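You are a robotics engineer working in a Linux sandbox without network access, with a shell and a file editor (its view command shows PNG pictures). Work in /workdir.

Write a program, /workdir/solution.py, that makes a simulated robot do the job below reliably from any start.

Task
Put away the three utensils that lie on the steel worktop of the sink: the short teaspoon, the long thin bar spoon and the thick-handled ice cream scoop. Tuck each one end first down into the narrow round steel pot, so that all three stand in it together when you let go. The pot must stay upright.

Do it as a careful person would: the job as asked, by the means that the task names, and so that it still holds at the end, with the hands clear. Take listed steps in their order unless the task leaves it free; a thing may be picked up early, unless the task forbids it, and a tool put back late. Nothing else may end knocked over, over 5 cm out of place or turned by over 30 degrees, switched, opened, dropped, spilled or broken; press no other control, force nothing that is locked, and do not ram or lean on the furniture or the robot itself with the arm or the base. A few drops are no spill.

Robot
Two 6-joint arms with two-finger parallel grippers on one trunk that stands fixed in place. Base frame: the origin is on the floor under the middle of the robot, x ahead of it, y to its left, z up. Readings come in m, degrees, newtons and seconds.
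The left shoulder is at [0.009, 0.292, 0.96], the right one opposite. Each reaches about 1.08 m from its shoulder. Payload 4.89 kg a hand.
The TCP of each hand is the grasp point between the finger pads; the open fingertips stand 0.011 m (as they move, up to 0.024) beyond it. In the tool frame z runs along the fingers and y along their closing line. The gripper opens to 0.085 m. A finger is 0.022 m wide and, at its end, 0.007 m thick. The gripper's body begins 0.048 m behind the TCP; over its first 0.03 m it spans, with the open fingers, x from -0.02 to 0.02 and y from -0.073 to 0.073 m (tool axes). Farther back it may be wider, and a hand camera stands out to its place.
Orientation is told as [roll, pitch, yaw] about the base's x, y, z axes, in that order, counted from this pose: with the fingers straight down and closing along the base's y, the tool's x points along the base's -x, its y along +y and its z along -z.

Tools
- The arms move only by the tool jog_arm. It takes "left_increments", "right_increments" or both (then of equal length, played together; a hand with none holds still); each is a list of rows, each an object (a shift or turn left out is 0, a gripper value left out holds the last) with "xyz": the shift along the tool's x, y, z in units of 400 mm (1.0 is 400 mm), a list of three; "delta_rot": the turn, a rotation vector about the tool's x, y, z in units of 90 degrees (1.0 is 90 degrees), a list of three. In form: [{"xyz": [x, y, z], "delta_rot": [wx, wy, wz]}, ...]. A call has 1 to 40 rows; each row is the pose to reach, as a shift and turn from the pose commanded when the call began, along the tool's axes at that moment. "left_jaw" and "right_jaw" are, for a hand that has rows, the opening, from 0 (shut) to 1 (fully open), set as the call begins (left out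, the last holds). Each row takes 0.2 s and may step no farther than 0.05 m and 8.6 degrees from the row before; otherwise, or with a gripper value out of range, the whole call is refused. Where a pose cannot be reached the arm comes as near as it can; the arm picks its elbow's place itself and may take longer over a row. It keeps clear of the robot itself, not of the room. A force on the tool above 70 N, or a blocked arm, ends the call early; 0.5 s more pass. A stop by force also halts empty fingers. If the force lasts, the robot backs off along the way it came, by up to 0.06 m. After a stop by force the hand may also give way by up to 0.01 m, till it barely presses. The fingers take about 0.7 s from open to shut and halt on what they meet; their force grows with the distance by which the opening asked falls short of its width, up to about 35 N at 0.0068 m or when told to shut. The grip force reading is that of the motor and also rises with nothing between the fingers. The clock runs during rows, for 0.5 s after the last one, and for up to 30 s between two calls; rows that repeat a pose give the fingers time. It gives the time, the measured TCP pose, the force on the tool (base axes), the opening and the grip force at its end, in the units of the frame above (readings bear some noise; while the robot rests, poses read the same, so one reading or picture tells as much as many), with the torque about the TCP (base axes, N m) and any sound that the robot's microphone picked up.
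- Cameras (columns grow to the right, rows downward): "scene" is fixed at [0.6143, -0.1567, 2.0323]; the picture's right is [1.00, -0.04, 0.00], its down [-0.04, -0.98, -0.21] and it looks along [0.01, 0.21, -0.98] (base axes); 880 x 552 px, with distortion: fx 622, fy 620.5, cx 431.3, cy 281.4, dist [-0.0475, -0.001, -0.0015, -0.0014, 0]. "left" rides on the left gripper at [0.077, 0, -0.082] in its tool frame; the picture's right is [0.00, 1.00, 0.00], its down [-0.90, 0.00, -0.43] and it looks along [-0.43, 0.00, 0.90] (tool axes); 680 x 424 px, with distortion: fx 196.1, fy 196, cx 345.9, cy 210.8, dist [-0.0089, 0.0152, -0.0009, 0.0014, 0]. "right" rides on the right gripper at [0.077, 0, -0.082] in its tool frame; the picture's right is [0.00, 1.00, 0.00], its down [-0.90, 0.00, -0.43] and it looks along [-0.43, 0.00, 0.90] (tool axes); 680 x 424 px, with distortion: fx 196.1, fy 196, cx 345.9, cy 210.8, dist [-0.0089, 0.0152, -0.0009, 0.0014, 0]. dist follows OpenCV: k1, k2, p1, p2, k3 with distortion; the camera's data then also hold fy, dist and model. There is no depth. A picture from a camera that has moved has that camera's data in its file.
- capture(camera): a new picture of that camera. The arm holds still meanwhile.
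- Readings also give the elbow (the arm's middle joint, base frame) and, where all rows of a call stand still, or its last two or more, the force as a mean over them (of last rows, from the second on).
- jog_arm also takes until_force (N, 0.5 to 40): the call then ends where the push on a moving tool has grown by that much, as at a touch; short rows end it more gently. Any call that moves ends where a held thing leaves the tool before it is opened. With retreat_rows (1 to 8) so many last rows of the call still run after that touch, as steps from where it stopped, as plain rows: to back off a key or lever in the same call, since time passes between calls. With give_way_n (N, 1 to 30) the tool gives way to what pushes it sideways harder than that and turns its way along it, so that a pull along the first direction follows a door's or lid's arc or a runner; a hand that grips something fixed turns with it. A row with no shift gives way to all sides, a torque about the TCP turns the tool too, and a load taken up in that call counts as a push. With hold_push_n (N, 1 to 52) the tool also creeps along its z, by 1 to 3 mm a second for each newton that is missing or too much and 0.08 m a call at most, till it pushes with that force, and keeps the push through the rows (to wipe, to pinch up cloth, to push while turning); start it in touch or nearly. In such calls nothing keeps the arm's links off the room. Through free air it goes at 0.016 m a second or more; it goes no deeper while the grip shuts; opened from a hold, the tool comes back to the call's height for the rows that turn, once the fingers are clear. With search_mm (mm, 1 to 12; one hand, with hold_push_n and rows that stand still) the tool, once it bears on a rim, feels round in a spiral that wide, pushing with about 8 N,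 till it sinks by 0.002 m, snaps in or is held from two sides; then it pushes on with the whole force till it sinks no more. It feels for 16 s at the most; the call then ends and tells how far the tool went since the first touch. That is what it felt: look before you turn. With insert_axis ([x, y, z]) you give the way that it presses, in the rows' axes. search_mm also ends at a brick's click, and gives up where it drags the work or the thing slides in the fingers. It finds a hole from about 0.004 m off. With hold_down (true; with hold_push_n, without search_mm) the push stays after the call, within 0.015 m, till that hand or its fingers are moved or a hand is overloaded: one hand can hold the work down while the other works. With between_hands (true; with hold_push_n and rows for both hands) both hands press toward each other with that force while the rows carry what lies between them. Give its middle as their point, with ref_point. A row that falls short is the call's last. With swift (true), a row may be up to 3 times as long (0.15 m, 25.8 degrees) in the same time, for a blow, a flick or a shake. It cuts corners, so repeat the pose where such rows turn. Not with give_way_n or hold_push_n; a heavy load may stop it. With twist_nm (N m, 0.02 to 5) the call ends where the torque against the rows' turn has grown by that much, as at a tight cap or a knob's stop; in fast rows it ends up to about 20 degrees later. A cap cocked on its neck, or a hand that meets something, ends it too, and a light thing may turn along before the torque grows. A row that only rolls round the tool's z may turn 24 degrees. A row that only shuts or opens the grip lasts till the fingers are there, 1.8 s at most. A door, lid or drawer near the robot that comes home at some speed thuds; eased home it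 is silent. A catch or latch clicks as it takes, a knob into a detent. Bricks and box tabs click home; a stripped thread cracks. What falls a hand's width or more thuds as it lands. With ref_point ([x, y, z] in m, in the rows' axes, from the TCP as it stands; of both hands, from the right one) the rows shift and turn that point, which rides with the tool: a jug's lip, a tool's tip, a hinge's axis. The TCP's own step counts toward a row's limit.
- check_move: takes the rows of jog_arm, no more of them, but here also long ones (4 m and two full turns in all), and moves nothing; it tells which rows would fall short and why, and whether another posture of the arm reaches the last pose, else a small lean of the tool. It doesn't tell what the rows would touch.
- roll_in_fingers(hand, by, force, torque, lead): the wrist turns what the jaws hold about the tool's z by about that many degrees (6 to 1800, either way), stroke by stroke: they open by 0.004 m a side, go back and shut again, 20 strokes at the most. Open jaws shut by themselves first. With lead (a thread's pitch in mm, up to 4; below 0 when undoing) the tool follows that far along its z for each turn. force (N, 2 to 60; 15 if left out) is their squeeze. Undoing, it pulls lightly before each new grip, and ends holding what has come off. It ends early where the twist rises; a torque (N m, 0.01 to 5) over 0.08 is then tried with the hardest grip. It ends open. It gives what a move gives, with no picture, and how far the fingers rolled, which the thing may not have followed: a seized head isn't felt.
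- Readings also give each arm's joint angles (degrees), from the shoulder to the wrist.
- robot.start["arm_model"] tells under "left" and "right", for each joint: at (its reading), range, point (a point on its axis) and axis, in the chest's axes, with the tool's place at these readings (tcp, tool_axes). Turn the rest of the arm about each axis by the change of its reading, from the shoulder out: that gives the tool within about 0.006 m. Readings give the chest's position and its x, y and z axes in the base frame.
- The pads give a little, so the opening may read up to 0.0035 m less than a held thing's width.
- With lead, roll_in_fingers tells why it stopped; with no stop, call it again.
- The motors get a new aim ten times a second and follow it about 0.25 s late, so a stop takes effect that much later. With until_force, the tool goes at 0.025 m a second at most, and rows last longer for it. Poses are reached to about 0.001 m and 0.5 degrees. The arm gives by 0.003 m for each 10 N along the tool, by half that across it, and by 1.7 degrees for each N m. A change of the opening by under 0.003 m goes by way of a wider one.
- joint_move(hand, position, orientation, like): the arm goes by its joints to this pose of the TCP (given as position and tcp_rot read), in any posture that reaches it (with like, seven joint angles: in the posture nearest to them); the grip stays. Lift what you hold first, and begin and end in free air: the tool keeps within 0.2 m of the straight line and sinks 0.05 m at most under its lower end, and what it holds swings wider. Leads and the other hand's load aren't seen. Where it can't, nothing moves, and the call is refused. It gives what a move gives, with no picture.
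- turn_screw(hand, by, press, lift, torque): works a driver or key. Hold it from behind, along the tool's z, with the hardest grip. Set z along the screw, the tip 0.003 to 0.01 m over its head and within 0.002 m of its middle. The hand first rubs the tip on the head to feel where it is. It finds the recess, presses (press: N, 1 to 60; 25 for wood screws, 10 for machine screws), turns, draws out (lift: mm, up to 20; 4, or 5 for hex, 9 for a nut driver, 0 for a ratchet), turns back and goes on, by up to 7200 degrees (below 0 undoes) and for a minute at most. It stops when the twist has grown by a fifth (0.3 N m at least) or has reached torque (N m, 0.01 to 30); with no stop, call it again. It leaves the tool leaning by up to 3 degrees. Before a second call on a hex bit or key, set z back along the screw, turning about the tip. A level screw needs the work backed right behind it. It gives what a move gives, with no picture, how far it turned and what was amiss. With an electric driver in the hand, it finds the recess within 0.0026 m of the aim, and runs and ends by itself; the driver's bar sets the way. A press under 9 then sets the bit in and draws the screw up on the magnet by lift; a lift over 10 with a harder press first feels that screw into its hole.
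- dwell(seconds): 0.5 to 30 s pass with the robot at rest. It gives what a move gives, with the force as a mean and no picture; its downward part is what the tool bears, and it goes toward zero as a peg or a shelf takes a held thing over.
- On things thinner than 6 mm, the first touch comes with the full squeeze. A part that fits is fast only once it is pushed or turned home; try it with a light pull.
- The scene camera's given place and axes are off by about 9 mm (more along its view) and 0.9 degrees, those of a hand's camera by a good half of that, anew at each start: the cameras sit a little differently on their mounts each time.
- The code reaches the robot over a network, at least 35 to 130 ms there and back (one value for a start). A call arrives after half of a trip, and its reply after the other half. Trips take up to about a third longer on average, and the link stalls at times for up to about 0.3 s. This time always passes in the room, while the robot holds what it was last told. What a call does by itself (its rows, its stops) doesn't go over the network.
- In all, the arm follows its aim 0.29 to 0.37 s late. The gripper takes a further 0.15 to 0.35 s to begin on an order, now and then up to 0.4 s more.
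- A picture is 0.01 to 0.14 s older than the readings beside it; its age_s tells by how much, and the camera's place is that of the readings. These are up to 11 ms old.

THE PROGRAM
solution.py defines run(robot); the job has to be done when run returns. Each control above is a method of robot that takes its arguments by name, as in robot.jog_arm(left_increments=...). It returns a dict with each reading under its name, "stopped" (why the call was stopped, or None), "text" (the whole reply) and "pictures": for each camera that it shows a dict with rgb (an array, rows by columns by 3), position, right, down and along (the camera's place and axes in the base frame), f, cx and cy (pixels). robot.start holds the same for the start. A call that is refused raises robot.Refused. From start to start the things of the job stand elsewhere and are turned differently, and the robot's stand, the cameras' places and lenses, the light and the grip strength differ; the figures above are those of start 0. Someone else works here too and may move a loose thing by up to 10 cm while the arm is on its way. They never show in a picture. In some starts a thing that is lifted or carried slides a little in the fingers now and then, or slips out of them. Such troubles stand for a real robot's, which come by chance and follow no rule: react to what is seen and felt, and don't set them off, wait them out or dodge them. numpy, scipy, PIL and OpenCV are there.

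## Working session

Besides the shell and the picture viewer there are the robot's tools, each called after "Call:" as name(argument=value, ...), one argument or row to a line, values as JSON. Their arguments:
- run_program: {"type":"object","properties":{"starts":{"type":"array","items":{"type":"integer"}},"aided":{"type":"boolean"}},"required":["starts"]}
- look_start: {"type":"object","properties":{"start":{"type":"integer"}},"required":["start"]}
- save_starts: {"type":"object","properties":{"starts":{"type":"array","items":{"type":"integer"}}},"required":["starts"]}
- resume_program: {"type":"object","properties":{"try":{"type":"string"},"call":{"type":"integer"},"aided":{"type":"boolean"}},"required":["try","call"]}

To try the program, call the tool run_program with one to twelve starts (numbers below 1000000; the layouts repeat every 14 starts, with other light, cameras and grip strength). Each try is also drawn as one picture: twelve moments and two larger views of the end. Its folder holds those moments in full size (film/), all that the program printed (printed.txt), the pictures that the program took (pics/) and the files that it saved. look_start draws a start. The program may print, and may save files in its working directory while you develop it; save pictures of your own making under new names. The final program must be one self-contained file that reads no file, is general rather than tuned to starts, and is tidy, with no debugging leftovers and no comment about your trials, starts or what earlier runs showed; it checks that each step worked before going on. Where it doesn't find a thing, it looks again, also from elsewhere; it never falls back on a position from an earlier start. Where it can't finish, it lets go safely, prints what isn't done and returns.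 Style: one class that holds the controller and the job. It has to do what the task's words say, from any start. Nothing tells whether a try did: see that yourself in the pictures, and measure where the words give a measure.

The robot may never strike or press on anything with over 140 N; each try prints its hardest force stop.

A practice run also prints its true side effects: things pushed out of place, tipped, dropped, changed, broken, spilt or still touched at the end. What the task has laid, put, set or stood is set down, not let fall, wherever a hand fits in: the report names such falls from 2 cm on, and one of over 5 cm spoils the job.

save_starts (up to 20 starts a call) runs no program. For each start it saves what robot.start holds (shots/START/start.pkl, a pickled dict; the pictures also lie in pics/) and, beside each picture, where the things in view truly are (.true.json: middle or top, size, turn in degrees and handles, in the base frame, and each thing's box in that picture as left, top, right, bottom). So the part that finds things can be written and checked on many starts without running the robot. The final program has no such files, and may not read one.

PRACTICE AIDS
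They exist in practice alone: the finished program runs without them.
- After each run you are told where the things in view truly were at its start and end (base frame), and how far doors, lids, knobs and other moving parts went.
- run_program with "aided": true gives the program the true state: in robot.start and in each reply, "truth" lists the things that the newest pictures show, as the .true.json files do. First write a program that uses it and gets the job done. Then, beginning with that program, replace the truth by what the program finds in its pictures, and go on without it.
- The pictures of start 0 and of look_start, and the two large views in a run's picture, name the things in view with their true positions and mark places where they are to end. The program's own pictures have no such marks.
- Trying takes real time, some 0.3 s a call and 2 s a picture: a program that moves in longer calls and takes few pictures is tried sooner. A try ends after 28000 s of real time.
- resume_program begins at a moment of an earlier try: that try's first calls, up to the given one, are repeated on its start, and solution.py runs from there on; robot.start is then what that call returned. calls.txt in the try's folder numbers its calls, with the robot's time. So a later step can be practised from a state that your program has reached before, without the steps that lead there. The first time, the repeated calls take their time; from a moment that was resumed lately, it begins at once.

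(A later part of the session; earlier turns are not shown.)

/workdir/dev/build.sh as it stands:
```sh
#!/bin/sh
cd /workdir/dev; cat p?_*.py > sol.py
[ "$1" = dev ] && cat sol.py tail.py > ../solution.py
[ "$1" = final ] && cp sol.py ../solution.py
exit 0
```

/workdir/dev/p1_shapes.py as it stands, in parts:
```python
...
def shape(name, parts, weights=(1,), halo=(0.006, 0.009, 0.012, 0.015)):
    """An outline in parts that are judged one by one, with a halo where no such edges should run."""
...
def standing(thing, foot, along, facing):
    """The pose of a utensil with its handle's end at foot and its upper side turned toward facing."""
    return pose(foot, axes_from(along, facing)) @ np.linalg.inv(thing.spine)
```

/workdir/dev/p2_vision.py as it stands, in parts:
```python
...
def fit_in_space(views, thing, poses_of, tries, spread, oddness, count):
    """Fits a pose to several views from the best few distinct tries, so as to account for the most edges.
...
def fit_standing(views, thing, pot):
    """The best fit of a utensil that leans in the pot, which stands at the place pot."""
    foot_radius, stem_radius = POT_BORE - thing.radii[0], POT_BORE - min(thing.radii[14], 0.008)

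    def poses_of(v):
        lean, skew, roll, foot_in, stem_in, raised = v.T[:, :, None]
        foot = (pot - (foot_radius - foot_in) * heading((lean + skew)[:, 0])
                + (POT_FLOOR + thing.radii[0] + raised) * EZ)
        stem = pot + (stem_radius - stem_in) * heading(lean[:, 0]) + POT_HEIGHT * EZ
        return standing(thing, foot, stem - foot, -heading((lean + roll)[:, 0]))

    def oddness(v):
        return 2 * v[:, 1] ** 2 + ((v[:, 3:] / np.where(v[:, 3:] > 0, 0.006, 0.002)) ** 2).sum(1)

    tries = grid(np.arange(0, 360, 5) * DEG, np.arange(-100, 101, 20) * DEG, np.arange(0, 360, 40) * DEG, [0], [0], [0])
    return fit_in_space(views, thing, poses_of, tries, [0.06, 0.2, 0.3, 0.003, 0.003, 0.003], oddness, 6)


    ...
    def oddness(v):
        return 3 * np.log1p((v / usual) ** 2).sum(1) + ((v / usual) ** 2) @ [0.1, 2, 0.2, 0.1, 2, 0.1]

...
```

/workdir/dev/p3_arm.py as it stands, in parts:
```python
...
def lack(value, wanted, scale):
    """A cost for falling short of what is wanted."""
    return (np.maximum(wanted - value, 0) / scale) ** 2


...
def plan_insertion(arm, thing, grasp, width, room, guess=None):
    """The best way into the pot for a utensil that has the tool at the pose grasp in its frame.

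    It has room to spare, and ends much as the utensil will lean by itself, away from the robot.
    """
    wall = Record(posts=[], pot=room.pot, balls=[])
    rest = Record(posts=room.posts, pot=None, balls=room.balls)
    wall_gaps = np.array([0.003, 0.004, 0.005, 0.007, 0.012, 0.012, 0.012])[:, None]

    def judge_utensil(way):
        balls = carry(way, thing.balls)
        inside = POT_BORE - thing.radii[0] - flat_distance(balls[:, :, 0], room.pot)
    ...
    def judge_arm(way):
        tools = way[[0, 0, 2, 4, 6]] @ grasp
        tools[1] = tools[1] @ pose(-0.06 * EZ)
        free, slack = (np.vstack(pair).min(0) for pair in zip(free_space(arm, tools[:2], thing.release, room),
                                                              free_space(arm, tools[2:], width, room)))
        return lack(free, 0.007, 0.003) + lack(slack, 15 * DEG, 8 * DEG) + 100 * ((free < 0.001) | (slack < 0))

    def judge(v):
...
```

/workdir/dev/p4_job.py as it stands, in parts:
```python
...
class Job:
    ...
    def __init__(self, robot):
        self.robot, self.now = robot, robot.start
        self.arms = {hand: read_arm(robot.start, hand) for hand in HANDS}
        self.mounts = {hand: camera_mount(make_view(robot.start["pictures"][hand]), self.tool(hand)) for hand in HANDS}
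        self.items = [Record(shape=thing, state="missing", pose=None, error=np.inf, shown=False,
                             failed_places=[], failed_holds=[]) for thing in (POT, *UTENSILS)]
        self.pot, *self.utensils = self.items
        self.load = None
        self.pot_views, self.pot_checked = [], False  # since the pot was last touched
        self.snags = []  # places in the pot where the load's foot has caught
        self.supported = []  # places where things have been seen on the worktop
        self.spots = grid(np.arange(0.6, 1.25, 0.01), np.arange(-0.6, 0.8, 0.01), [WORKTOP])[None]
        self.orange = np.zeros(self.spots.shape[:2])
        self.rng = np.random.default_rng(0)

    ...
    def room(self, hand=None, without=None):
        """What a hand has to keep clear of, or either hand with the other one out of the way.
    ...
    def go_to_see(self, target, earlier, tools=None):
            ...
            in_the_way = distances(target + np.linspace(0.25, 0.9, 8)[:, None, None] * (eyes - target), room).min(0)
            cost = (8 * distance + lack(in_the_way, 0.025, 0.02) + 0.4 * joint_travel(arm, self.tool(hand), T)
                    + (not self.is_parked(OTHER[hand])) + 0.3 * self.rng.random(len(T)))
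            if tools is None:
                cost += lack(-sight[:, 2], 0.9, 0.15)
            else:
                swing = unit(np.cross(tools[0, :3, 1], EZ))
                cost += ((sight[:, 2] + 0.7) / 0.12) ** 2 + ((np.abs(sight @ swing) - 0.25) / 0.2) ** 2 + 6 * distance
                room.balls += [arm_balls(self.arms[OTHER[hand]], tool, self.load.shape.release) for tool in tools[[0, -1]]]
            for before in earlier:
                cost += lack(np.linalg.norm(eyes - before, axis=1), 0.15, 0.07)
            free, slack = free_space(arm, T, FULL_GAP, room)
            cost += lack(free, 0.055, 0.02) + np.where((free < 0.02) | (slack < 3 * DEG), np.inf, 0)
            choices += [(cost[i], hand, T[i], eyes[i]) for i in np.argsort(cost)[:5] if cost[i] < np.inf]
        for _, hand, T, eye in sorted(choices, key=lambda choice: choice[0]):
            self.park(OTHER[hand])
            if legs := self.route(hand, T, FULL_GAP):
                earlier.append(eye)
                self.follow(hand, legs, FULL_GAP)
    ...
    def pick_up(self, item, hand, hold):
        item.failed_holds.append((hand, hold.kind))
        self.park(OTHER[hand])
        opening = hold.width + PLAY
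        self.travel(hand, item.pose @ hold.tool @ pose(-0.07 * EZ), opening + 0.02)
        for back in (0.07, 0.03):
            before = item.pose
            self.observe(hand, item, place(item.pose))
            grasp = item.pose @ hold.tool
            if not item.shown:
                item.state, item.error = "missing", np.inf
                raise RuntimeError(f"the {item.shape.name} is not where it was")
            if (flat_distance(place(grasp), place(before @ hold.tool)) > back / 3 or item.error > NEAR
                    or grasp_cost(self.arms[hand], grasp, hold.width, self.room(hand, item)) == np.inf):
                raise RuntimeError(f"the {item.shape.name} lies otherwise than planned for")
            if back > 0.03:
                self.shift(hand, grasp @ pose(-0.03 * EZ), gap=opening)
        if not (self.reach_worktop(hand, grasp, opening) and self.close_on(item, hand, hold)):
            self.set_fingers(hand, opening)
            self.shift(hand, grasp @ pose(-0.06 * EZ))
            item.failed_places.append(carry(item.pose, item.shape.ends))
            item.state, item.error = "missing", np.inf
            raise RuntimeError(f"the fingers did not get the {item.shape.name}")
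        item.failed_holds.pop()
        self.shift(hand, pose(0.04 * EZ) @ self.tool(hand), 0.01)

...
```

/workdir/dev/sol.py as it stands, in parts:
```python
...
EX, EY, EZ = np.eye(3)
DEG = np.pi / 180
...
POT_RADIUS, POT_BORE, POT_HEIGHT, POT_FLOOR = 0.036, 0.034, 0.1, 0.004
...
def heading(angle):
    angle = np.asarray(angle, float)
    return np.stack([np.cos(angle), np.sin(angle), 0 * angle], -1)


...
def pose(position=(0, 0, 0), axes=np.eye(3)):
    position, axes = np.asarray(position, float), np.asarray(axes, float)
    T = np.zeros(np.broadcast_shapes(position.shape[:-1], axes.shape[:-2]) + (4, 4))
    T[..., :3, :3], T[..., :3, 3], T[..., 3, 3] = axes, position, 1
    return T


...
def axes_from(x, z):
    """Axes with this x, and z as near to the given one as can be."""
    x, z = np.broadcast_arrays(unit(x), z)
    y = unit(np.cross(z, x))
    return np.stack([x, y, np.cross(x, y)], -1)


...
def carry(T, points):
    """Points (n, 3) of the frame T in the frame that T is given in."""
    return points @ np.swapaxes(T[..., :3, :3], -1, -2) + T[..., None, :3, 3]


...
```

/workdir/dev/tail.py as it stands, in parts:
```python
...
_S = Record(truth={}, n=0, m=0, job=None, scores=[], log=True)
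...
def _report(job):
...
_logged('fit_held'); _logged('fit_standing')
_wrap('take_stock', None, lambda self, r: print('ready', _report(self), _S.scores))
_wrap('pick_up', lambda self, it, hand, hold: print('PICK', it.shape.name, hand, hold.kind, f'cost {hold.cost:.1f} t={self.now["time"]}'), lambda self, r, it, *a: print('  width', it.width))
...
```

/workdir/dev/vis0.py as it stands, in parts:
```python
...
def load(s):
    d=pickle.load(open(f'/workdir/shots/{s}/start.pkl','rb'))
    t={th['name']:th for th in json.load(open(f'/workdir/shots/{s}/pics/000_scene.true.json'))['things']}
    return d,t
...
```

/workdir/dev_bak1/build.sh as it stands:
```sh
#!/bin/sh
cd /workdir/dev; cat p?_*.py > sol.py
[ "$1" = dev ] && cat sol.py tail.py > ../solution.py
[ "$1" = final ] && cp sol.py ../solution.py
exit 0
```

```bash
cd /workdir/dev; python - <<'E'
import re
p=open('p1_shapes.py').read()
p=p.replace('''    return pose(foot, axes_from(along, facing)) @ np.linalg.inv(thing.spine)
''','''    return pose(foot, axes_from(along, facing)) @ np.linalg.inv(thing.spine)


def leaning(thing, pot, v):
    """Poses of a utensil that leans in the pot, which stands at the place pot.

    v holds the heading of its lean; the angles by which its foot is off the opposite side and it is
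    rolled; and how far its foot and its stem are off the wall, and its foot off the floor.
    """
    lean, skew, roll, foot_in, stem_in, raised = v.T[:, :, None]
    foot = (pot - (POT_BORE - thing.radii[0] - foot_in) * heading((lean + skew)[:, 0])
            + (POT_FLOOR + thing.radii[0] + raised) * EZ)
    stem = pot + (POT_BORE - min(thing.radii[14], 0.008) - stem_in) * heading(lean[:, 0]) + POT_HEIGHT * EZ
    return standing(thing, foot, stem - foot, -heading((lean + roll)[:, 0]))


def fall_zone(thing, pot):
    """The centres and radii of balls that cover a utensil in the pot, whichever way it leans."""
    centres = carry(leaning(thing, pot, np.outer(np.arange(0, 360, 15) * DEG, np.eye(6)[0])), thing.balls[::3])
    return centres.reshape(-1, 3), np.tile(thing.radii[::3], len(centres))
''')
open('p1_shapes.py','w').write(p)
p=open('p2_vision.py').read()
a=p.index('    foot_radius, stem_radius = POT_BORE'); b=p.index('    def oddness(v):\n        return 2 * v')
p=p[:a]+p[b:]
p=p.replace("return fit_in_space(views, thing, poses_of, tries, [0.06, 0.2, 0.3, 0.003, 0.003, 0.003], oddness, 6)","spread = [0.06, 0.2, 0.3, 0.003, 0.003, 0.003]\n    return fit_in_space(views, thing, lambda v: leaning(thing, pot, v), tries, spread, oddness, 6)")
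open('p2_vision.py','w').write(p)
p=open('p4_job.py').read()
p=p.replace('''self.load.shape.release) for tool in tools[[0, -1]]]
''','''self.load.shape.release) for tool in tools[[0, -1]]]
                room.balls.append(fall_zone(self.load.shape, room.pot))
''')
open('p4_job.py','w').write(p)
E
./build.sh dev; grep -n "def fit_standing" -A10 p2_vision.py
(python fake.py 0 1 2 3 4 5 6 > /tmp/f0.txt 2>&1 &) ; python fake.py 7 8 9 10 11 12 13 > /tmp/f1.txt 2>&1; sleep 20; cat /tmp/f0.txt /tmp/f1.txt
```

```text
209:def fit_standing(views, thing, pot):
210-    """The best fit of a utensil that leans in the pot, which stands at the place pot."""
211-    def oddness(v):
212-        return 2 * v[:, 1] ** 2 + ((v[:, 3:] / np.where(v[:, 3:] > 0, 0.006, 0.002)) ** 2).sum(1)
213-
214-    tries = grid(np.arange(0, 360, 5) * DEG, np.arange(-100, 101, 20) * DEG, np.arange(0, 360, 40) * DEG, [0], [0], [0])
215-    spread = [0.06, 0.2, 0.3, 0.003, 0.003, 0.003]
216-    return fit_in_space(views, thing, lambda v: leaning(thing, pot, v), tries, spread, oddness, 6)
217-
218-
219-def orange_votes(view, places):
=== start 0
ready p:l e35 | i:l e35 | b:l e35 | t:l e35 ['p0.84/0.64', 'i0.90/0.50', 'b0.70/0.47', 't0.87/0.57']
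PICK ice cream scoop right (0.028, 4, True) cost 0.0 t=6.4
  width 0.0185
  plan cost 0.7 lean 24 dir -51 tool az -5 el 22 v [-17, 10, 7, -20, 2, -5] foot z 0.016
  plan cost 0.7 lean 25 dir -58 tool az 0 el 18 v [-15, 13, 6, -21, 1, -6] foot z 0.016
UNLOAD in pot [1] foot [-15.  13.  12.]
PICK bar spoon right (0.055, 0, True) cost 0.0 t=61.4
  width 0.004
  plan cost 1.6 lean 23 dir 96 tool az 35 el 11 v [-20, -20, -24, 18, -16, -11] foot z 0.008
  plan cost 1.5 lean 23 dir 97 tool az 35 el 11 v [-20, -20, -24, 18, -15, -12] foot z 0.008
UNLOAD in pot [2] foot [-20. -20.   4.]
PICK teaspoon left (0.008, 0, False) cost 0.0 t=116.2
  width 0.006
  plan cost 4.2 lean 18 dir -56 tool az -20 el 18 v [-29, -6, -17, -23, -16, -9] foot z 0.036
  plan cost 4.0 lean 19 dir -59 tool az -24 el 20 v [-29, -5, -17, -24, -16, -12] foot z 0.037
UNLOAD in pot [3] foot [-29.  -5.  37.]
END 184.2 ['l', 's', 's', 's'] cpu 38
=== start 1
ready p:l e35 | i:l e35 | b:l e35 | t:l e35 ['p0.84/0.64', 'i0.90/0.50', 'b0.70/0.47', 't0.87/0.57', 'p0.77/0.59', 'i0.67/0.49', 'b0.80/0.80', 't0.99/0.61']
PICK ice cream scoop left (0.028, 12, True) cost 0.1 t=7.2
  width 0.0185
  plan cost 0.8 lean 23 dir -44 tool az -37 el 35 v [-19, 5, 8, -20, 2, -4] foot z 0.016
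  plan cost 0.8 lean 23 dir -43 tool az -37 el 35 v [-19, 4, 8, -20, 9, -3] foot z 0.016
UNLOAD in pot [1] foot [-19.   4.  12.]
PICK bar spoon left (0.055, 0, False) cost 0.0 t=65.6
  width 0.004
  plan cost 1.6 lean 15 dir -30 tool az 30 el 8 v [5, 25, 26, 13, 10, 16] foot z 0.008
  plan cost 1.5 lean 15 dir -28 tool az 30 el 8 v [4, 25, 26, 13, 10, 16] foot z 0.008
UNLOAD in pot [2] foot [ 4. 25.  4.]
PICK teaspoon left (0.008, 0, False) cost 0.0 t=125.8
  width 0.006
  plan cost 2.6 lean 25 dir -9 tool az -41 el 26 v [-11, 25, 19, 21, -11, 12] foot z 0.036
  plan cost 2.5 lean 26 dir -8 tool az -40 el 27 v [-11, 25, 20, 21, -7, 11] foot z 0.035
UNLOAD in pot [3] foot [-11.  25.  35.]
END 195.8 ['l', 's', 's', 's'] cpu 26
=== start 2
ready p:l e35 | i:l e35 | b:l e35 | t:l e35 ['p0.84/0.64', 'i0.90/0.50', 'b0.70/0.47', 't0.87/0.57', 'p0.77/0.59', 'i0.67/0.49', 'b0.80/0.80', 't0.99/0.61', 'p0.76/0.31', 'i0.70/0.52', 'b0.80/0.80', 't0.76/0.63']
PICK ice cream scoop right (0.028, 4, True) cost 0.0 t=7.0
  width 0.0185
  plan cost 0.7 lean 25 dir -50 tool az 12 el 17 v [-16, 10, 9, -20, -4, -6] foot z 0.016
  plan cost 0.7 lean 25 dir -50 tool az 13 el 17 v [-17, 10, 9, -20, -1, -7] foot z 0.016
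UNLOAD in pot [1] foot [-17.  10.  12.]
PICK bar spoon right (0.055, 0, False) cost 0.0 t=64.6
  width 0.004
  plan cost 1.7 lean 14 dir -45 tool az 31 el 4 v [11, 24, 27, 8, 10, 15] foot z 0.008
  plan cost 1.7 lean 14 dir -43 tool az 29 el 4 v [11, 23, 28, 7, 11, 15] foot z 0.008
UNLOAD in pot [2] foot [11. 23.  4.]
PICK teaspoon left (0.008, 0, False) cost 0.0 t=120.4
  width 0.006
  plan cost 2.6 lean 30 dir 79 tool az 21 el 22 v [-24, -14, -17, 23, -15, -5] foot z 0.036
  plan cost 2.5 lean 29 dir 80 tool az 22 el 21 v [-25, -13, -18, 22, -16, -5] foot z 0.035
UNLOAD in pot [3] foot [-25. -13.  35.]
END 177.6 ['l', 's', 's', 's'] cpu 36
=== start 3
ready p:l e35 | i:l e35 | b:l e35 | t:l e35 ['p0.84/0.64', 'i0.90/0.50', 'b0.70/0.47', 't0.87/0.57', 'p0.77/0.59', 'i0.67/0.49', 'b0.80/0.80', 't0.99/0.61', 'p0.76/0.31', 'i0.70/0.52', 'b0.80/0.80', 't0.76/0.63', 'p0.89/0.42', 'i0.61/0.59', 'b0.70/0.69', 't0.88/0.34']
PICK ice cream scoop right (0.028, 4, True) cost 0.0 t=6.2
  width 0.0185
  plan cost 0.7 lean 25 dir -47 tool az 10 el 19 v [-17, 9, 9, -19, 9, -4] foot z 0.016
  plan cost 0.7 lean 25 dir -48 tool az 12 el 17 v [-17, 10, 10, -19, 6, -4] foot z 0.016
UNLOAD in pot [1] foot [-17.  10.  12.]
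PICK bar spoon right (0.055, 0, False) cost 0.0 t=67.6
  width 0.004
  plan cost 1.6 lean 22 dir 103 tool az 41 el 11 v [-18, -22, -26, 14, -15, -13] foot z 0.008
  plan cost 1.6 lean 22 dir 102 tool az 43 el 11 v [-18, -21, -26, 14, -14, -13] foot z 0.008
UNLOAD in pot [2] foot [-18. -21.   4.]
PICK teaspoon left (-0.025, -15, False) cost 0.2 t=121.2
  width 0.008
LAY DOWN
UNLOAD [2] foot [160.  66.  -1.]
PICK teaspoon left (0.008, 0, False) cost 0.0 t=160.8
  width 0.006
  plan cost 4.5 lean 18 dir 42 tool az 16 el 20 v [-17, -22, -4, -9, -11, -13] foot z 0.043
  plan cost 4.5 lean 17 dir 35 tool az 6 el 19 v [-17, -21, -3, -11, -10, -15] foot z 0.044
UNLOAD in pot [3] foot [-17. -21.  44.]
END 216.0 ['l', 's', 's', 's'] cpu 41
=== start 4
ready p:l e35 | i:l e35 | b:l e35 | t:l e35 ['p0.84/0.64', 'i0.90/0.50', 'b0.70/0.47', 't0.87/0.57', 'p0.77/0.59', 'i0.67/0.49', 'b0.80/0.80', 't0.99/0.61', 'p0.76/0.31', 'i0.70/0.52', 'b0.80/0.80', 't0.76/0.63', 'p0.89/0.42', 'i0.61/0.59', 'b0.70/0.69', 't0.88/0.34', 'p0.71/0.71', 'i0.74/0.69', 'b0.78/0.78', 't0.75/0.75']
PICK ice cream scoop right (0.028, 4, False) cost 0.0 t=8.0
  width 0.0185
  plan cost 0.7 lean 25 dir 42 tool az -18 el 17 v [-18, -8, 11, 18, -7, -4] foot z 0.016
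  plan cost 0.7 lean 25 dir 47 tool az -15 el 17 v [-17, -10, 10, 19, -6, -5] foot z 0.016
UNLOAD in pot [1] foot [-17. -10.  12.]
PICK bar spoon left (0.02, 0, True) cost 0.0 t=58.4
  width 0.004
  plan cost 1.7 lean 22 dir -103 tool az -43 el 12 v [-17, 22, -26, -15, -16, 10] foot z 0.008
  plan cost 1.7 lean 22 dir -103 tool az -41 el 11 v [-18, 22, -26, -15, -15, 12] foot z 0.008
UNLOAD in pot [2] foot [-17.  22.   4.]
PICK teaspoon left (0.008, 0, False) cost 0.0 t=119.0
  width 0.006
  plan cost 3.3 lean 25 dir -110 tool az -59 el 20 v [-16, 23, -26, -5, -17, -1] foot z 0.035
  plan cost 3.1 lean 26 dir -112 tool az -59 el 20 v [-15, 23, -27, -6, -18, 2] foot z 0.034
UNLOAD in pot [3] foot [-15.  23.  34.]
END 184.6 ['l', 's', 's', 's'] cpu 33
=== start 5
ready p:l e35 | i:l e35 | b:l e35 | t:l e35 ['p0.84/0.64', 'i0.90/0.50', 'b0.70/0.47', 't0.87/0.57', 'p0.77/0.59', 'i0.67/0.49', 'b0.80/0.80', 't0.99/0.61', 'p0.76/0.31', 'i0.70/0.52', 'b0.80/0.80', 't0.76/0.63', 'p0.89/0.42', 'i0.61/0.59', 'b0.70/0.69', 't0.88/0.34', 'p0.71/0.71', 'i0.74/0.69', 'b0.78/0.78', 't0.75/0.75', 'p0.88/0.28', 'i0.79/0.79', 'b0.99/0.40', 't0.86/0.86']
PICK ice cream scoop right (0.028, 4, True) cost 0.0 t=7.0
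  width 0.0185
  plan cost 0.7 lean 25 dir -45 tool az 16 el 17 v [-17, 8, 10, -19, 1, -5] foot z 0.016
  plan cost 0.7 lean 25 dir -44 tool az 18 el 17 v [-17, 9, 11, -19, -2, -6] foot z 0.016
UNLOAD in pot [1] foot [-17.   9.  12.]
PICK bar spoon right (0.055, 0, False) cost 0.0 t=63.2
  width 0.004
  plan cost 1.7 lean 22 dir 109 tool az 51 el 12 v [-16, -24, -28, 11, -12, -15] foot z 0.008
  plan cost 1.7 lean 21 dir 108 tool az 47 el 11 v [-16, -23, -28, 11, -12, -15] foot z 0.008
UNLOAD in pot [2] foot [-16. -23.   4.]
PICK teaspoon left (0.008, 0, False) cost 0.0 t=118.2
  width 0.006
  plan cost 4.5 lean 18 dir 41 tool az 12 el 20 v [-15, -23, -1, -11, -13, -7] foot z 0.044
  plan cost 4.5 lean 18 dir 41 tool az 13 el 20 v [-15, -23, -1, -11, -14, -7] foot z 0.044
UNLOAD in pot [3] foot [-15. -23.  44.]
END 182.4 ['l', 's', 's', 's'] cpu 38
=== start 6
ready p:l e35 | i:l e35 | b:l e35 | t:l e35 ['p0.84/0.64', 'i0.90/0.50', 'b0.70/0.47', 't0.87/0.57', 'p0.77/0.59', 'i0.67/0.49', 'b0.80/0.80', 't0.99/0.61', 'p0.76/0.31', 'i0.70/0.52', 'b0.80/0.80', 't0.76/0.63', 'p0.89/0.42', 'i0.61/0.59', 'b0.70/0.69', 't0.88/0.34', 'p0.71/0.71', 'i0.74/0.69', 'b0.78/0.78', 't0.75/0.75', 'p0.88/0.28', 'i0.79/0.79', 'b0.99/0.40', 't0.86/0.86', 'p0.90/0.51', 'i0.82/0.74', 'b0.86/0.37', 't0.87/0.50']
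PICK ice cream scoop left (0.028, 4, False) cost 0.0 t=7.0
  width 0.0185
  plan cost 0.7 lean 25 dir 4 tool az -40 el 22 v [-18, 6, 20, 8, 8, -1] foot z 0.016
  plan cost 0.7 lean 25 dir 25 tool az -37 el 17 v [-19, -2, 16, 14, 9, -2] foot z 0.016
UNLOAD in pot [1] foot [-19.  -2.  12.]
PICK bar spoon left (0.055, 0, True) cost 0.0 t=65.2
  width 0.004
  plan cost 2.4 lean 18 dir -113 tool az -45 el 7 v [-14, 25, -26, -2, -9, 17] foot z 0.008
  plan cost 2.3 lean 19 dir -115 tool az -44 el 7 v [-14, 25, -28, -4, -7, 18] foot z 0.008
UNLOAD in pot [2] foot [-14.  25.   4.]
PICK teaspoon left (0.008, 0, False) cost 0.0 t=121.4
  width 0.006
  plan cost 3.0 lean 23 dir 27 tool az -4 el 24 v [-23, 17, 1, 29, -10, 15] foot z 0.036
  plan cost 3.0 lean 22 dir 26 tool az -14 el 21 v [-22, 17, 1, 28, -12, 12] foot z 0.035
UNLOAD in pot [3] foot [-22.  17.  36.]
END 186.2 ['l', 's', 's', 's'] cpu 37
=== start 7
ready p:l e35 | i:l e35 | b:l e35 | t:l e35 ['p0.89/0.55', 'i0.68/0.63', 'b0.68/0.68', 't0.68/0.60']
PICK ice cream scoop left (0.028, 4, False) cost 0.0 t=7.6
  width 0.0185
  plan cost 0.7 lean 24 dir -7 tool az -40 el 25 v [-16, 10, 21, 6, 0, -2] foot z 0.016
  plan cost 0.7 lean 24 dir 8 tool az -38 el 22 v [-19, 4, 19, 10, -3, 5] foot z 0.016
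UNLOAD in pot [1] foot [-19.   4.  12.]
PICK bar spoon left (0.055, 0, False) cost 0.0 t=64.6
  width 0.004
  plan cost 1.5 lean 18 dir -1 tool az 37 el 14 v [-14, -23, 15, -23, -4, -17] foot z 0.008
  plan cost 1.6 lean 16 dir -2 tool az 30 el 14 v [-12, -23, 15, -25, -8, -17] foot z 0.008
UNLOAD in pot [2] foot [-12. -23.   4.]
PICK teaspoon left (0.008, 0, True) cost 0.0 t=117.0
  width 0.006
  plan cost 2.6 lean 33 dir 83 tool az 32 el 27 v [-22, -17, -17, 24, -11, -2] foot z 0.037
  plan cost 2.6 lean 32 dir 84 tool az 32 el 25 v [-23, -17, -19, 23, -16, -3] foot z 0.035
UNLOAD in pot [3] foot [-23. -17.  35.]
END 177.0 ['l', 's', 's', 's'] cpu 26
=== start 8
ready p:l e35 | i:l e35 | b:l e35 | t:l e35 ['p0.89/0.55', 'i0.68/0.63', 'b0.68/0.68', 't0.68/0.60', 'p0.92/0.45', 'i0.72/0.64', 'b0.86/0.28', 't0.60/0.60']
PICK ice cream scoop right (0.028, 4, True) cost 1.8 t=6.4
  width 0.0185
  plan cost 0.7 lean 24 dir -46 tool az 16 el 16 v [-17, 8, 10, -19, -2, -9] foot z 0.016
  plan cost 0.7 lean 25 dir -43 tool az 19 el 17 v [-18, 7, 10, -19, 3, -9] foot z 0.016
UNLOAD in pot [1] foot [-18.   7.  12.]
PICK bar spoon left (0.055, 0, False) cost 0.0 t=62.8
  width 0.004
  plan cost 1.5 lean 15 dir -31 tool az 28 el 8 v [5, 25, 27, 12, 9, 16] foot z 0.008
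  plan cost 1.5 lean 16 dir -32 tool az 28 el 8 v [5, 25, 27, 11, 9, 16] foot z 0.008
UNLOAD in pot [2] foot [ 5. 25.  4.]
PICK teaspoon left (0.008, 0, False) cost 0.0 t=117.8
  width 0.006
  plan cost 2.6 lean 27 dir -9 tool az -40 el 28 v [-11, 25, 21, 20, -2, 13] foot z 0.037
  plan cost 2.6 lean 27 dir -7 tool az -39 el 27 v [-12, 25, 20, 21, 0, 11] foot z 0.035
UNLOAD in pot [3] foot [-12.  25.  35.]
END 185.2 ['l', 's', 's', 's'] cpu 38
=== start 9
ready p:l e35 | i:l e35 | b:l e35 | t:l e35 ['p0.89/0.55', 'i0.68/0.63', 'b0.68/0.68', 't0.68/0.60', 'p0.92/0.45', 'i0.72/0.64', 'b0.86/0.28', 't0.60/0.60', 'p0.83/0.32', 'i0.78/0.63', 'b1.02/0.44', 't0.71/0.71']
PICK ice cream scoop left (0.028, 12, False) cost 0.1 t=7.0
  width 0.0185
  plan cost 0.8 lean 24 dir -12 tool az -49 el 32 v [-15, 12, 21, 4, 7, 2] foot z 0.016
  plan cost 0.7 lean 24 dir -6 tool az -53 el 29 v [-16, 10, 21, 6, 8, 3] foot z 0.016
UNLOAD in pot [1] foot [-16.  10.  12.]
PICK bar spoon right (0.02, 0, False) cost 0.0 t=70.0
  width 0.004
  plan cost 1.2 lean 18 dir -20 tool az 38 el 10 v [-21, -17, 6, -27, -7, -17] foot z 0.008
  plan cost 1.2 lean 19 dir -22 tool az 35 el 11 v [-22, -16, 7, -28, -7, -16] foot z 0.008
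UNLOAD in pot [2] foot [-22. -16.   4.]
PICK teaspoon left (0.008, 0, False) cost 0.0 t=126.0
  width 0.006
  plan cost 2.5 lean 31 dir 63 tool az 12 el 25 v [-27, -8, -9, 27, -8, 6] foot z 0.037
  plan cost 2.5 lean 32 dir 64 tool az 7 el 24 v [-27, -8, -9, 28, -7, 4] foot z 0.037
UNLOAD in pot [3] foot [-27.  -8.  36.]
END 183.0 ['l', 's', 's', 's'] cpu 35
=== start 10
ready p:l e35 | i:l e35 | b:l e35 | t:l e35 ['p0.89/0.55', 'i0.68/0.63', 'b0.68/0.68', 't0.68/0.60', 'p0.92/0.45', 'i0.72/0.64', 'b0.86/0.28', 't0.60/0.60', 'p0.83/0.32', 'i0.78/0.63', 'b1.02/0.44', 't0.71/0.71', 'p0.71/0.38', 'i0.92/0.39', 'b1.00/0.99', 't0.97/0.51']
PICK ice cream scoop left (-0.03, -40, True) cost 1.3 t=7.4
  width 0.026
LAY DOWN
UNLOAD [0] foot [-119.   64.   10.]
PICK ice cream scoop right (0.028, 4, True) cost 0.0 t=52.6
  width 0.0185
  plan cost 0.7 lean 25 dir -48 tool az 6 el 19 v [-17, 9, 8, -20, 6, -6] foot z 0.016
  plan cost 0.7 lean 25 dir -51 tool az 12 el 16 v [-16, 10, 8, -20, 8, -5] foot z 0.016
UNLOAD in pot [1] foot [-16.  10.  12.]
PICK bar spoon right (0.02, 0, True) cost 0.0 t=113.0
  width 0.004
  plan cost 1.7 lean 23 dir 106 tool az 43 el 11 v [-16, -24, -27, 14, -13, -14] foot z 0.008
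  plan cost 1.6 lean 23 dir 104 tool az 43 el 11 v [-17, -23, -26, 15, -13, -14] foot z 0.008
UNLOAD in pot [2] foot [-17. -23.   4.]
PICK teaspoon left (-0.052, 0, True) cost 0.0 t=174.6
  width 0.009
LAY DOWN
UNLOAD [2] foot [-125.   55.   -1.]
PICK teaspoon right (0.008, 0, False) cost 0.0 t=206.6
  width 0.006
  plan cost 2.9 lean 27 dir 109 tool az 62 el 23 v [-16, -23, -26, 8, -17, -6] foot z 0.035
  plan cost 2.9 lean 29 dir 112 tool az 62 el 24 v [-14, -24, -27, 9, -17, -8] foot z 0.035
UNLOAD in pot [3] foot [-14. -24.  35.]
END 279.0 ['l', 's', 's', 's'] cpu 56
=== start 11
ready p:l e35 | i:l e35 | b:l e35 | t:l e35 ['p0.89/0.55', 'i0.68/0.63', 'b0.68/0.68', 't0.68/0.60', 'p0.92/0.45', 'i0.72/0.64', 'b0.86/0.28', 't0.60/0.60', 'p0.83/0.32', 'i0.78/0.63', 'b1.02/0.44', 't0.71/0.71', 'p0.71/0.38', 'i0.92/0.39', 'b1.00/0.99', 't0.97/0.51', 'p0.82/0.54', 'i0.69/0.37', 'b0.90/0.90', 't0.79/0.76']
PICK ice cream scoop right (0.028, 4, True) cost 0.0 t=7.4
  width 0.0185
  plan cost 0.7 lean 25 dir -47 tool az 8 el 19 v [-17, 9, 9, -19, -3, -3] foot z 0.016
  plan cost 0.7 lean 25 dir -50 tool az 10 el 18 v [-17, 10, 9, -20, -1, -7] foot z 0.016
UNLOAD in pot [1] foot [-17.  10.  12.]
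PICK bar spoon right (0.055, 0, False) cost 0.0 t=67.2
  width 0.004
  plan cost 1.7 lean 14 dir -47 tool az 27 el 4 v [12, 23, 28, 6, 13, 13] foot z 0.008
  plan cost 1.7 lean 14 dir -47 tool az 28 el 4 v [13, 22, 29, 6, 13, 14] foot z 0.008
UNLOAD in pot [2] foot [13. 22.  4.]
PICK teaspoon left (0.008, 28, False) cost 0.6 t=124.2
  width 0.006
LAY DOWN
UNLOAD [2] foot [-73. 110.  -1.]
PICK teaspoon left (0.008, 0, False) cost 0.0 t=158.4
  width 0.006
  plan cost 2.5 lean 31 dir 71 tool az 20 el 25 v [-26, -10, -14, 26, -15, 3] foot z 0.035
  plan cost 2.5 lean 31 dir 76 tool az 27 el 26 v [-26, -12, -16, 25, -17, 4] foot z 0.035
UNLOAD in pot [3] foot [-26. -12.  35.]
END 218.4 ['l', 's', 's', 's'] cpu 42
=== start 12
ready p:l e35 | i:l e35 | b:l e35 | t:l e35 ['p0.89/0.55', 'i0.68/0.63', 'b0.68/0.68', 't0.68/0.60', 'p0.92/0.45', 'i0.72/0.64', 'b0.86/0.28', 't0.60/0.60', 'p0.83/0.32', 'i0.78/0.63', 'b1.02/0.44', 't0.71/0.71', 'p0.71/0.38', 'i0.92/0.39', 'b1.00/0.99', 't0.97/0.51', 'p0.82/0.54', 'i0.69/0.37', 'b0.90/0.90', 't0.79/0.76', 'p0.83/0.31', 'i0.61/0.44', 'b0.74/0.45', 't0.98/0.43']
PICK ice cream scoop right (0.028, 4, True) cost 0.0 t=5.8
  width 0.0185
  plan cost 0.7 lean 25 dir -48 tool az 14 el 17 v [-17, 10, 10, -19, 5, -6] foot z 0.016
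  plan cost 0.7 lean 25 dir -44 tool az 19 el 16 v [-17, 9, 11, -18, 10, 0] foot z 0.016
UNLOAD in pot [1] foot [-17.   9.  12.]
PICK bar spoon right (0.055, 0, False) cost 0.0 t=63.2
  width 0.004
  plan cost 1.7 lean 22 dir 111 tool az 49 el 11 v [-15, -24, -28, 11, -12, -15] foot z 0.008
  plan cost 1.7 lean 22 dir 111 tool az 49 el 11 v [-15, -24, -28, 11, -12, -15] foot z 0.008
UNLOAD in pot [2] foot [-15. -24.   4.]
PICK teaspoon left (0.008, 0, True) cost 0.0 t=116.6
  width 0.006
  plan cost 4.2 lean 22 dir -164 tool az -135 el 23 v [9, 25, -16, 18, 5, 11] foot z 0.035
no free way for the left hand
  plan cost 4.2 lean 22 dir -164 tool az -135 el 23 v [9, 25, -16, 18, 5, 11] foot z 0.035
no free way for the left hand
  plan cost 4.2 lean 22 dir -164 tool az -135 el 23 v [9, 25, -16, 18, 5, 11] foot z 0.035
no free way for the left hand
LAY DOWN
UNLOAD [5] foot [234.  63.  -1.]
PICK teaspoon left (0.008, 0, True) cost 0.0 t=151.4
  width 0.006
  plan cost 4.2 lean 22 dir -164 tool az -135 el 23 v [9, 25, -16, 18, 5, 11] foot z 0.035
no free way for the left hand
  plan cost 4.2 lean 22 dir -164 tool az -135 el 23 v [9, 25, -16, 18, 5, 11] foot z 0.035
no free way for the left hand
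  plan cost 4.2 lean 22 dir -164 tool az -135 el 23 v [9, 25, -16, 18, 5, 11] foot z 0.035
no free way for the left hand
LAY DOWN
UNLOAD [8] foot [233.  59.  -1.]
PICK teaspoon left (0.008, 0, True) cost 0.0 t=173.4
  width 0.006
  plan cost 4.2 lean 22 dir -164 tool az -135 el 23 v [9, 25, -16, 18, 5, 11] foot z 0.035
no free way for the left hand
  plan cost 4.2 lean 22 dir -164 tool az -135 el 23 v [9, 25, -16, 18, 5, 11] foot z 0.035
no free way for the left hand
  plan cost 4.2 lean 22 dir -164 tool az -135 el 23 v [9, 25, -16, 18, 5, 11] foot z 0.035
no free way for the left hand
LAY DOWN
UNLOAD [11] foot [242.  72.  -1.]
PICK teaspoon left (0.008, 0, True) cost 0.0 t=196.0
  width 0.006
  plan cost 4.2 lean 22 dir -164 tool az -135 el 23 v [9, 25, -16, 18, 5, 11] foot z 0.035
no free way for the left hand
  plan cost 4.2 lean 22 dir -164 tool az -135 el 23 v [9, 25, -16, 18, 5, 11] foot z 0.035
no free way for the left hand
  plan cost 4.2 lean 22 dir -164 tool az -135 el 23 v [9, 25, -16, 18, 5, 11] foot z 0.035
no free way for the left hand
LAY DOWN
UNLOAD [14] foot [239.  98.  -1.]
PICK teaspoon left (0.008, 0, True) cost 0.0 t=219.6
  width 0.006
  plan cost 4.2 lean 22 dir -164 tool az -135 el 23 v [9, 25, -16, 18, 5, 11] foot z 0.035
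no free way for the left hand
  plan cost 4.2 lean 22 dir -164 tool az -135 el 23 v [9, 25, -16, 18, 5, 11] foot z 0.035
no free way for the left hand
  plan cost 4.2 lean 22 dir -164 tool az -135 el 23 v [9, 25, -16, 18, 5, 11] foot z 0.035
no free way for the left hand
LAY DOWN
UNLOAD [17] foot [238.  52.  -1.]
PICK teaspoon left (0.008, 0, True) cost 0.0 t=243.4
  width 0.006
  plan cost 4.2 lean 22 dir -164 tool az -135 el 23 v [9, 25, -16, 18, 5, 11] foot z 0.035
no free way for the left hand
  plan cost 4.2 lean 22 dir -164 tool az -135 el 23 v [9, 25, -16, 18, 5, 11] foot z 0.035
no free way for the left hand
  plan cost 4.2 lean 22 dir -164 tool az -135 el 23 v [9, 25, -16, 18, 5, 11] foot z 0.035
no free way for the left hand
LAY DOWN
UNLOAD [20] foot [228.  26.  -1.]
PICK teaspoon left (0.008, 0, True) cost 0.0 t=266.0
  width 0.006
  plan cost 4.2 lean 22 dir -164 tool az -135 el 23 v [9, 25, -16, 18, 5, 11] foot z 0.035
no free way for the left hand
  plan cost 4.2 lean 22 dir -164 tool az -135 el 23 v [9, 25, -16, 18, 5, 11] foot z 0.035
no free way for the left hand
  plan cost 4.2 lean 22 dir -164 tool az -135 el 23 v [9, 25, -16, 18, 5, 11] foot z 0.035
no free way for the left hand
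LAY DOWN
UNLOAD [23] foot [233.  43.  -1.]
PICK teaspoon left (0.008, 0, True) cost 0.0 t=288.0
  width 0.006
  plan cost 4.2 lean 22 dir -164 tool az -135 el 23 v [9, 25, -16, 18, 5, 11] foot z 0.035
no free way for the left hand
  plan cost 4.2 lean 22 dir -164 tool az -135 el 23 v [9, 25, -16, 18, 5, 11] foot z 0.035
no free way for the left hand
  plan cost 4.2 lean 22 dir -164 tool az -135 el 23 v [9, 25, -16, 18, 5, 11] foot z 0.035
no free way for the left hand
LAY DOWN
UNLOAD [26] foot [245.  20.  -1.]
PICK teaspoon left (0.008, 0, True) cost 0.0 t=310.4
  width 0.006
  plan cost 4.2 lean 22 dir -164 tool az -135 el 23 v [9, 25, -16, 18, 5, 11] foot z 0.035
no free way for the left hand
  plan cost 4.2 lean 22 dir -164 tool az -135 el 23 v [9, 25, -16, 18, 5, 11] foot z 0.035
no free way for the left hand
  plan cost 4.2 lean 22 dir -164 tool az -135 el 23 v [9, 25, -16, 18, 5, 11] foot z 0.035
no free way for the left hand
LAY DOWN
UNLOAD [29] foot [254.  48.  -1.]
PICK teaspoon left (0.008, 0, True) cost 0.0 t=334.4
  width 0.006
  plan cost 4.2 lean 22 dir -164 tool az -135 el 23 v [9, 25, -16, 18, 5, 11] foot z 0.035
no free way for the left hand
  plan cost 4.2 lean 22 dir -164 tool az -135 el 23 v [9, 25, -16, 18, 5, 11] foot z 0.035
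no free way for the left hand
LAY DOWN
UNLOAD [31] foot [257.  44.  -1.]
Not done: the teaspoon is not in the pot.
END 361.6 ['l', 's', 's', 'l'] cpu 111
=== start 13
ready p:l e35 | i:l e35 | b:l e35 | t:l e35 ['p0.89/0.55', 'i0.68/0.63', 'b0.68/0.68', 't0.68/0.60', 'p0.92/0.45', 'i0.72/0.64', 'b0.86/0.28', 't0.60/0.60', 'p0.83/0.32', 'i0.78/0.63', 'b1.02/0.44', 't0.71/0.71', 'p0.71/0.38', 'i0.92/0.39', 'b1.00/0.99', 't0.97/0.51', 'p0.82/0.54', 'i0.69/0.37', 'b0.90/0.90', 't0.79/0.76', 'p0.83/0.31', 'i0.61/0.44', 'b0.74/0.45', 't0.98/0.43', 'p0.81/0.53', 'i0.65/0.60', 'b0.77/0.49', 't0.77/0.51']
PICK ice cream scoop left (0.0, -15, False) cost 0.2 t=8.4
  width 0.022
LAY DOWN
UNLOAD [0] foot [-126.   23.   10.]
PICK ice cream scoop left (0.028, 4, False) cost 0.0 t=40.0
  width 0.0185
  plan cost 0.7 lean 25 dir 5 tool az -45 el 21 v [-19, 5, 20, 8, -8, 3] foot z 0.016
  plan cost 0.7 lean 25 dir 21 tool az -43 el 16 v [-19, -2, 17, 12, -6, 7] foot z 0.016
UNLOAD in pot [1] foot [-19.  -2.  12.]
PICK bar spoon left (0.055, 0, True) cost 0.0 t=98.0
  width 0.004
  plan cost 2.4 lean 19 dir -113 tool az -43 el 7 v [-15, 24, -27, -5, -9, 17] foot z 0.008
  plan cost 2.2 lean 20 dir -116 tool az -43 el 6 v [-14, 25, -29, -5, -10, 17] foot z 0.008
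UNLOAD in pot [2] foot [-14.  25.   4.]
PICK teaspoon left (0.008, 0, False) cost 0.0 t=159.2
  width 0.006
  plan cost 3.0 lean 21 dir 29 tool az -9 el 21 v [-22, 17, 0, 29, -10, 14] foot z 0.036
  plan cost 2.9 lean 22 dir 28 tool az -16 el 20 v [-23, 16, 0, 28, -12, 13] foot z 0.035
UNLOAD in pot [3] foot [-23.  16.  35.]
END 223.2 ['l', 's', 's', 's'] cpu 31
```

```bash
cd /workdir/dev; python - <<'E'
p=open('p3_arm.py').read()
p=p.replace('''        return lack(free, 0.007, 0.003) + lack(slack, 15 * DEG, 8 * DEG) + 100 * ((free < 0.001) | (slack < 0))
''','''        cost = lack(free, 0.007, 0.003) + lack(slack, 15 * DEG, 8 * DEG) + lack(tools[0, :, 0, 2], 0.2, 0.4)
        return cost + 100 * ((free < 0.001) | (slack < 0))
''')
p=p.replace("It has room to spare, and ends much as the utensil will lean by itself, away from the robot.","It has room to spare, and ends much as the utensil will lean by itself; that and the hand\n    point away from the robot.")
open('p3_arm.py','w').write(p)
p=open('p4_job.py').read()
p=p.replace('''        item.failed_holds.pop()
''','')
p=p.replace("item.failed_holds.append((hand, hold.kind))","item.tried_holds.append((hand, hold.kind))").replace("failed_holds","tried_holds")
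open('p4_job.py','w').write(p)
p=open('tail.py').read()
p=p.replace("print('ready', _report(self), _S.scores))","print('ready', _report(self), _S.scores[-4:]))")
open('tail.py','w').write(p)
E
grep -n "tried_holds" p4_job.py; ./build.sh dev;  python fake.py 12 | tail -8
```

```text
22:                             failed_places=[], tried_holds=[]) for thing in (POT, *UTENSILS)]
345:        return np.array([cost + item.tried_holds.count((hand, hold.kind))
384:        item.tried_holds.append((hand, hold.kind))
  plan cost 1.7 lean 22 dir 106 tool az 44 el 11 v [-17, -22, -27, 13, -13, -14] foot z 0.008
UNLOAD in pot [2] foot [-17. -22.   4.]
PICK teaspoon left (0.008, 0, True) cost 0.0 t=117.0
  width 0.006
  plan cost 4.0 lean 29 dir 128 tool az 79 el 25 v [-7, -27, -29, 2, -9, -17] foot z 0.034
  plan cost 3.9 lean 31 dir 121 tool az 76 el 27 v [-9, -27, -29, 7, -13, -14] foot z 0.035
UNLOAD in pot [3] foot [ -9. -27.  35.]
END 187.4 ['l', 's', 's', 's'] cpu 36
```

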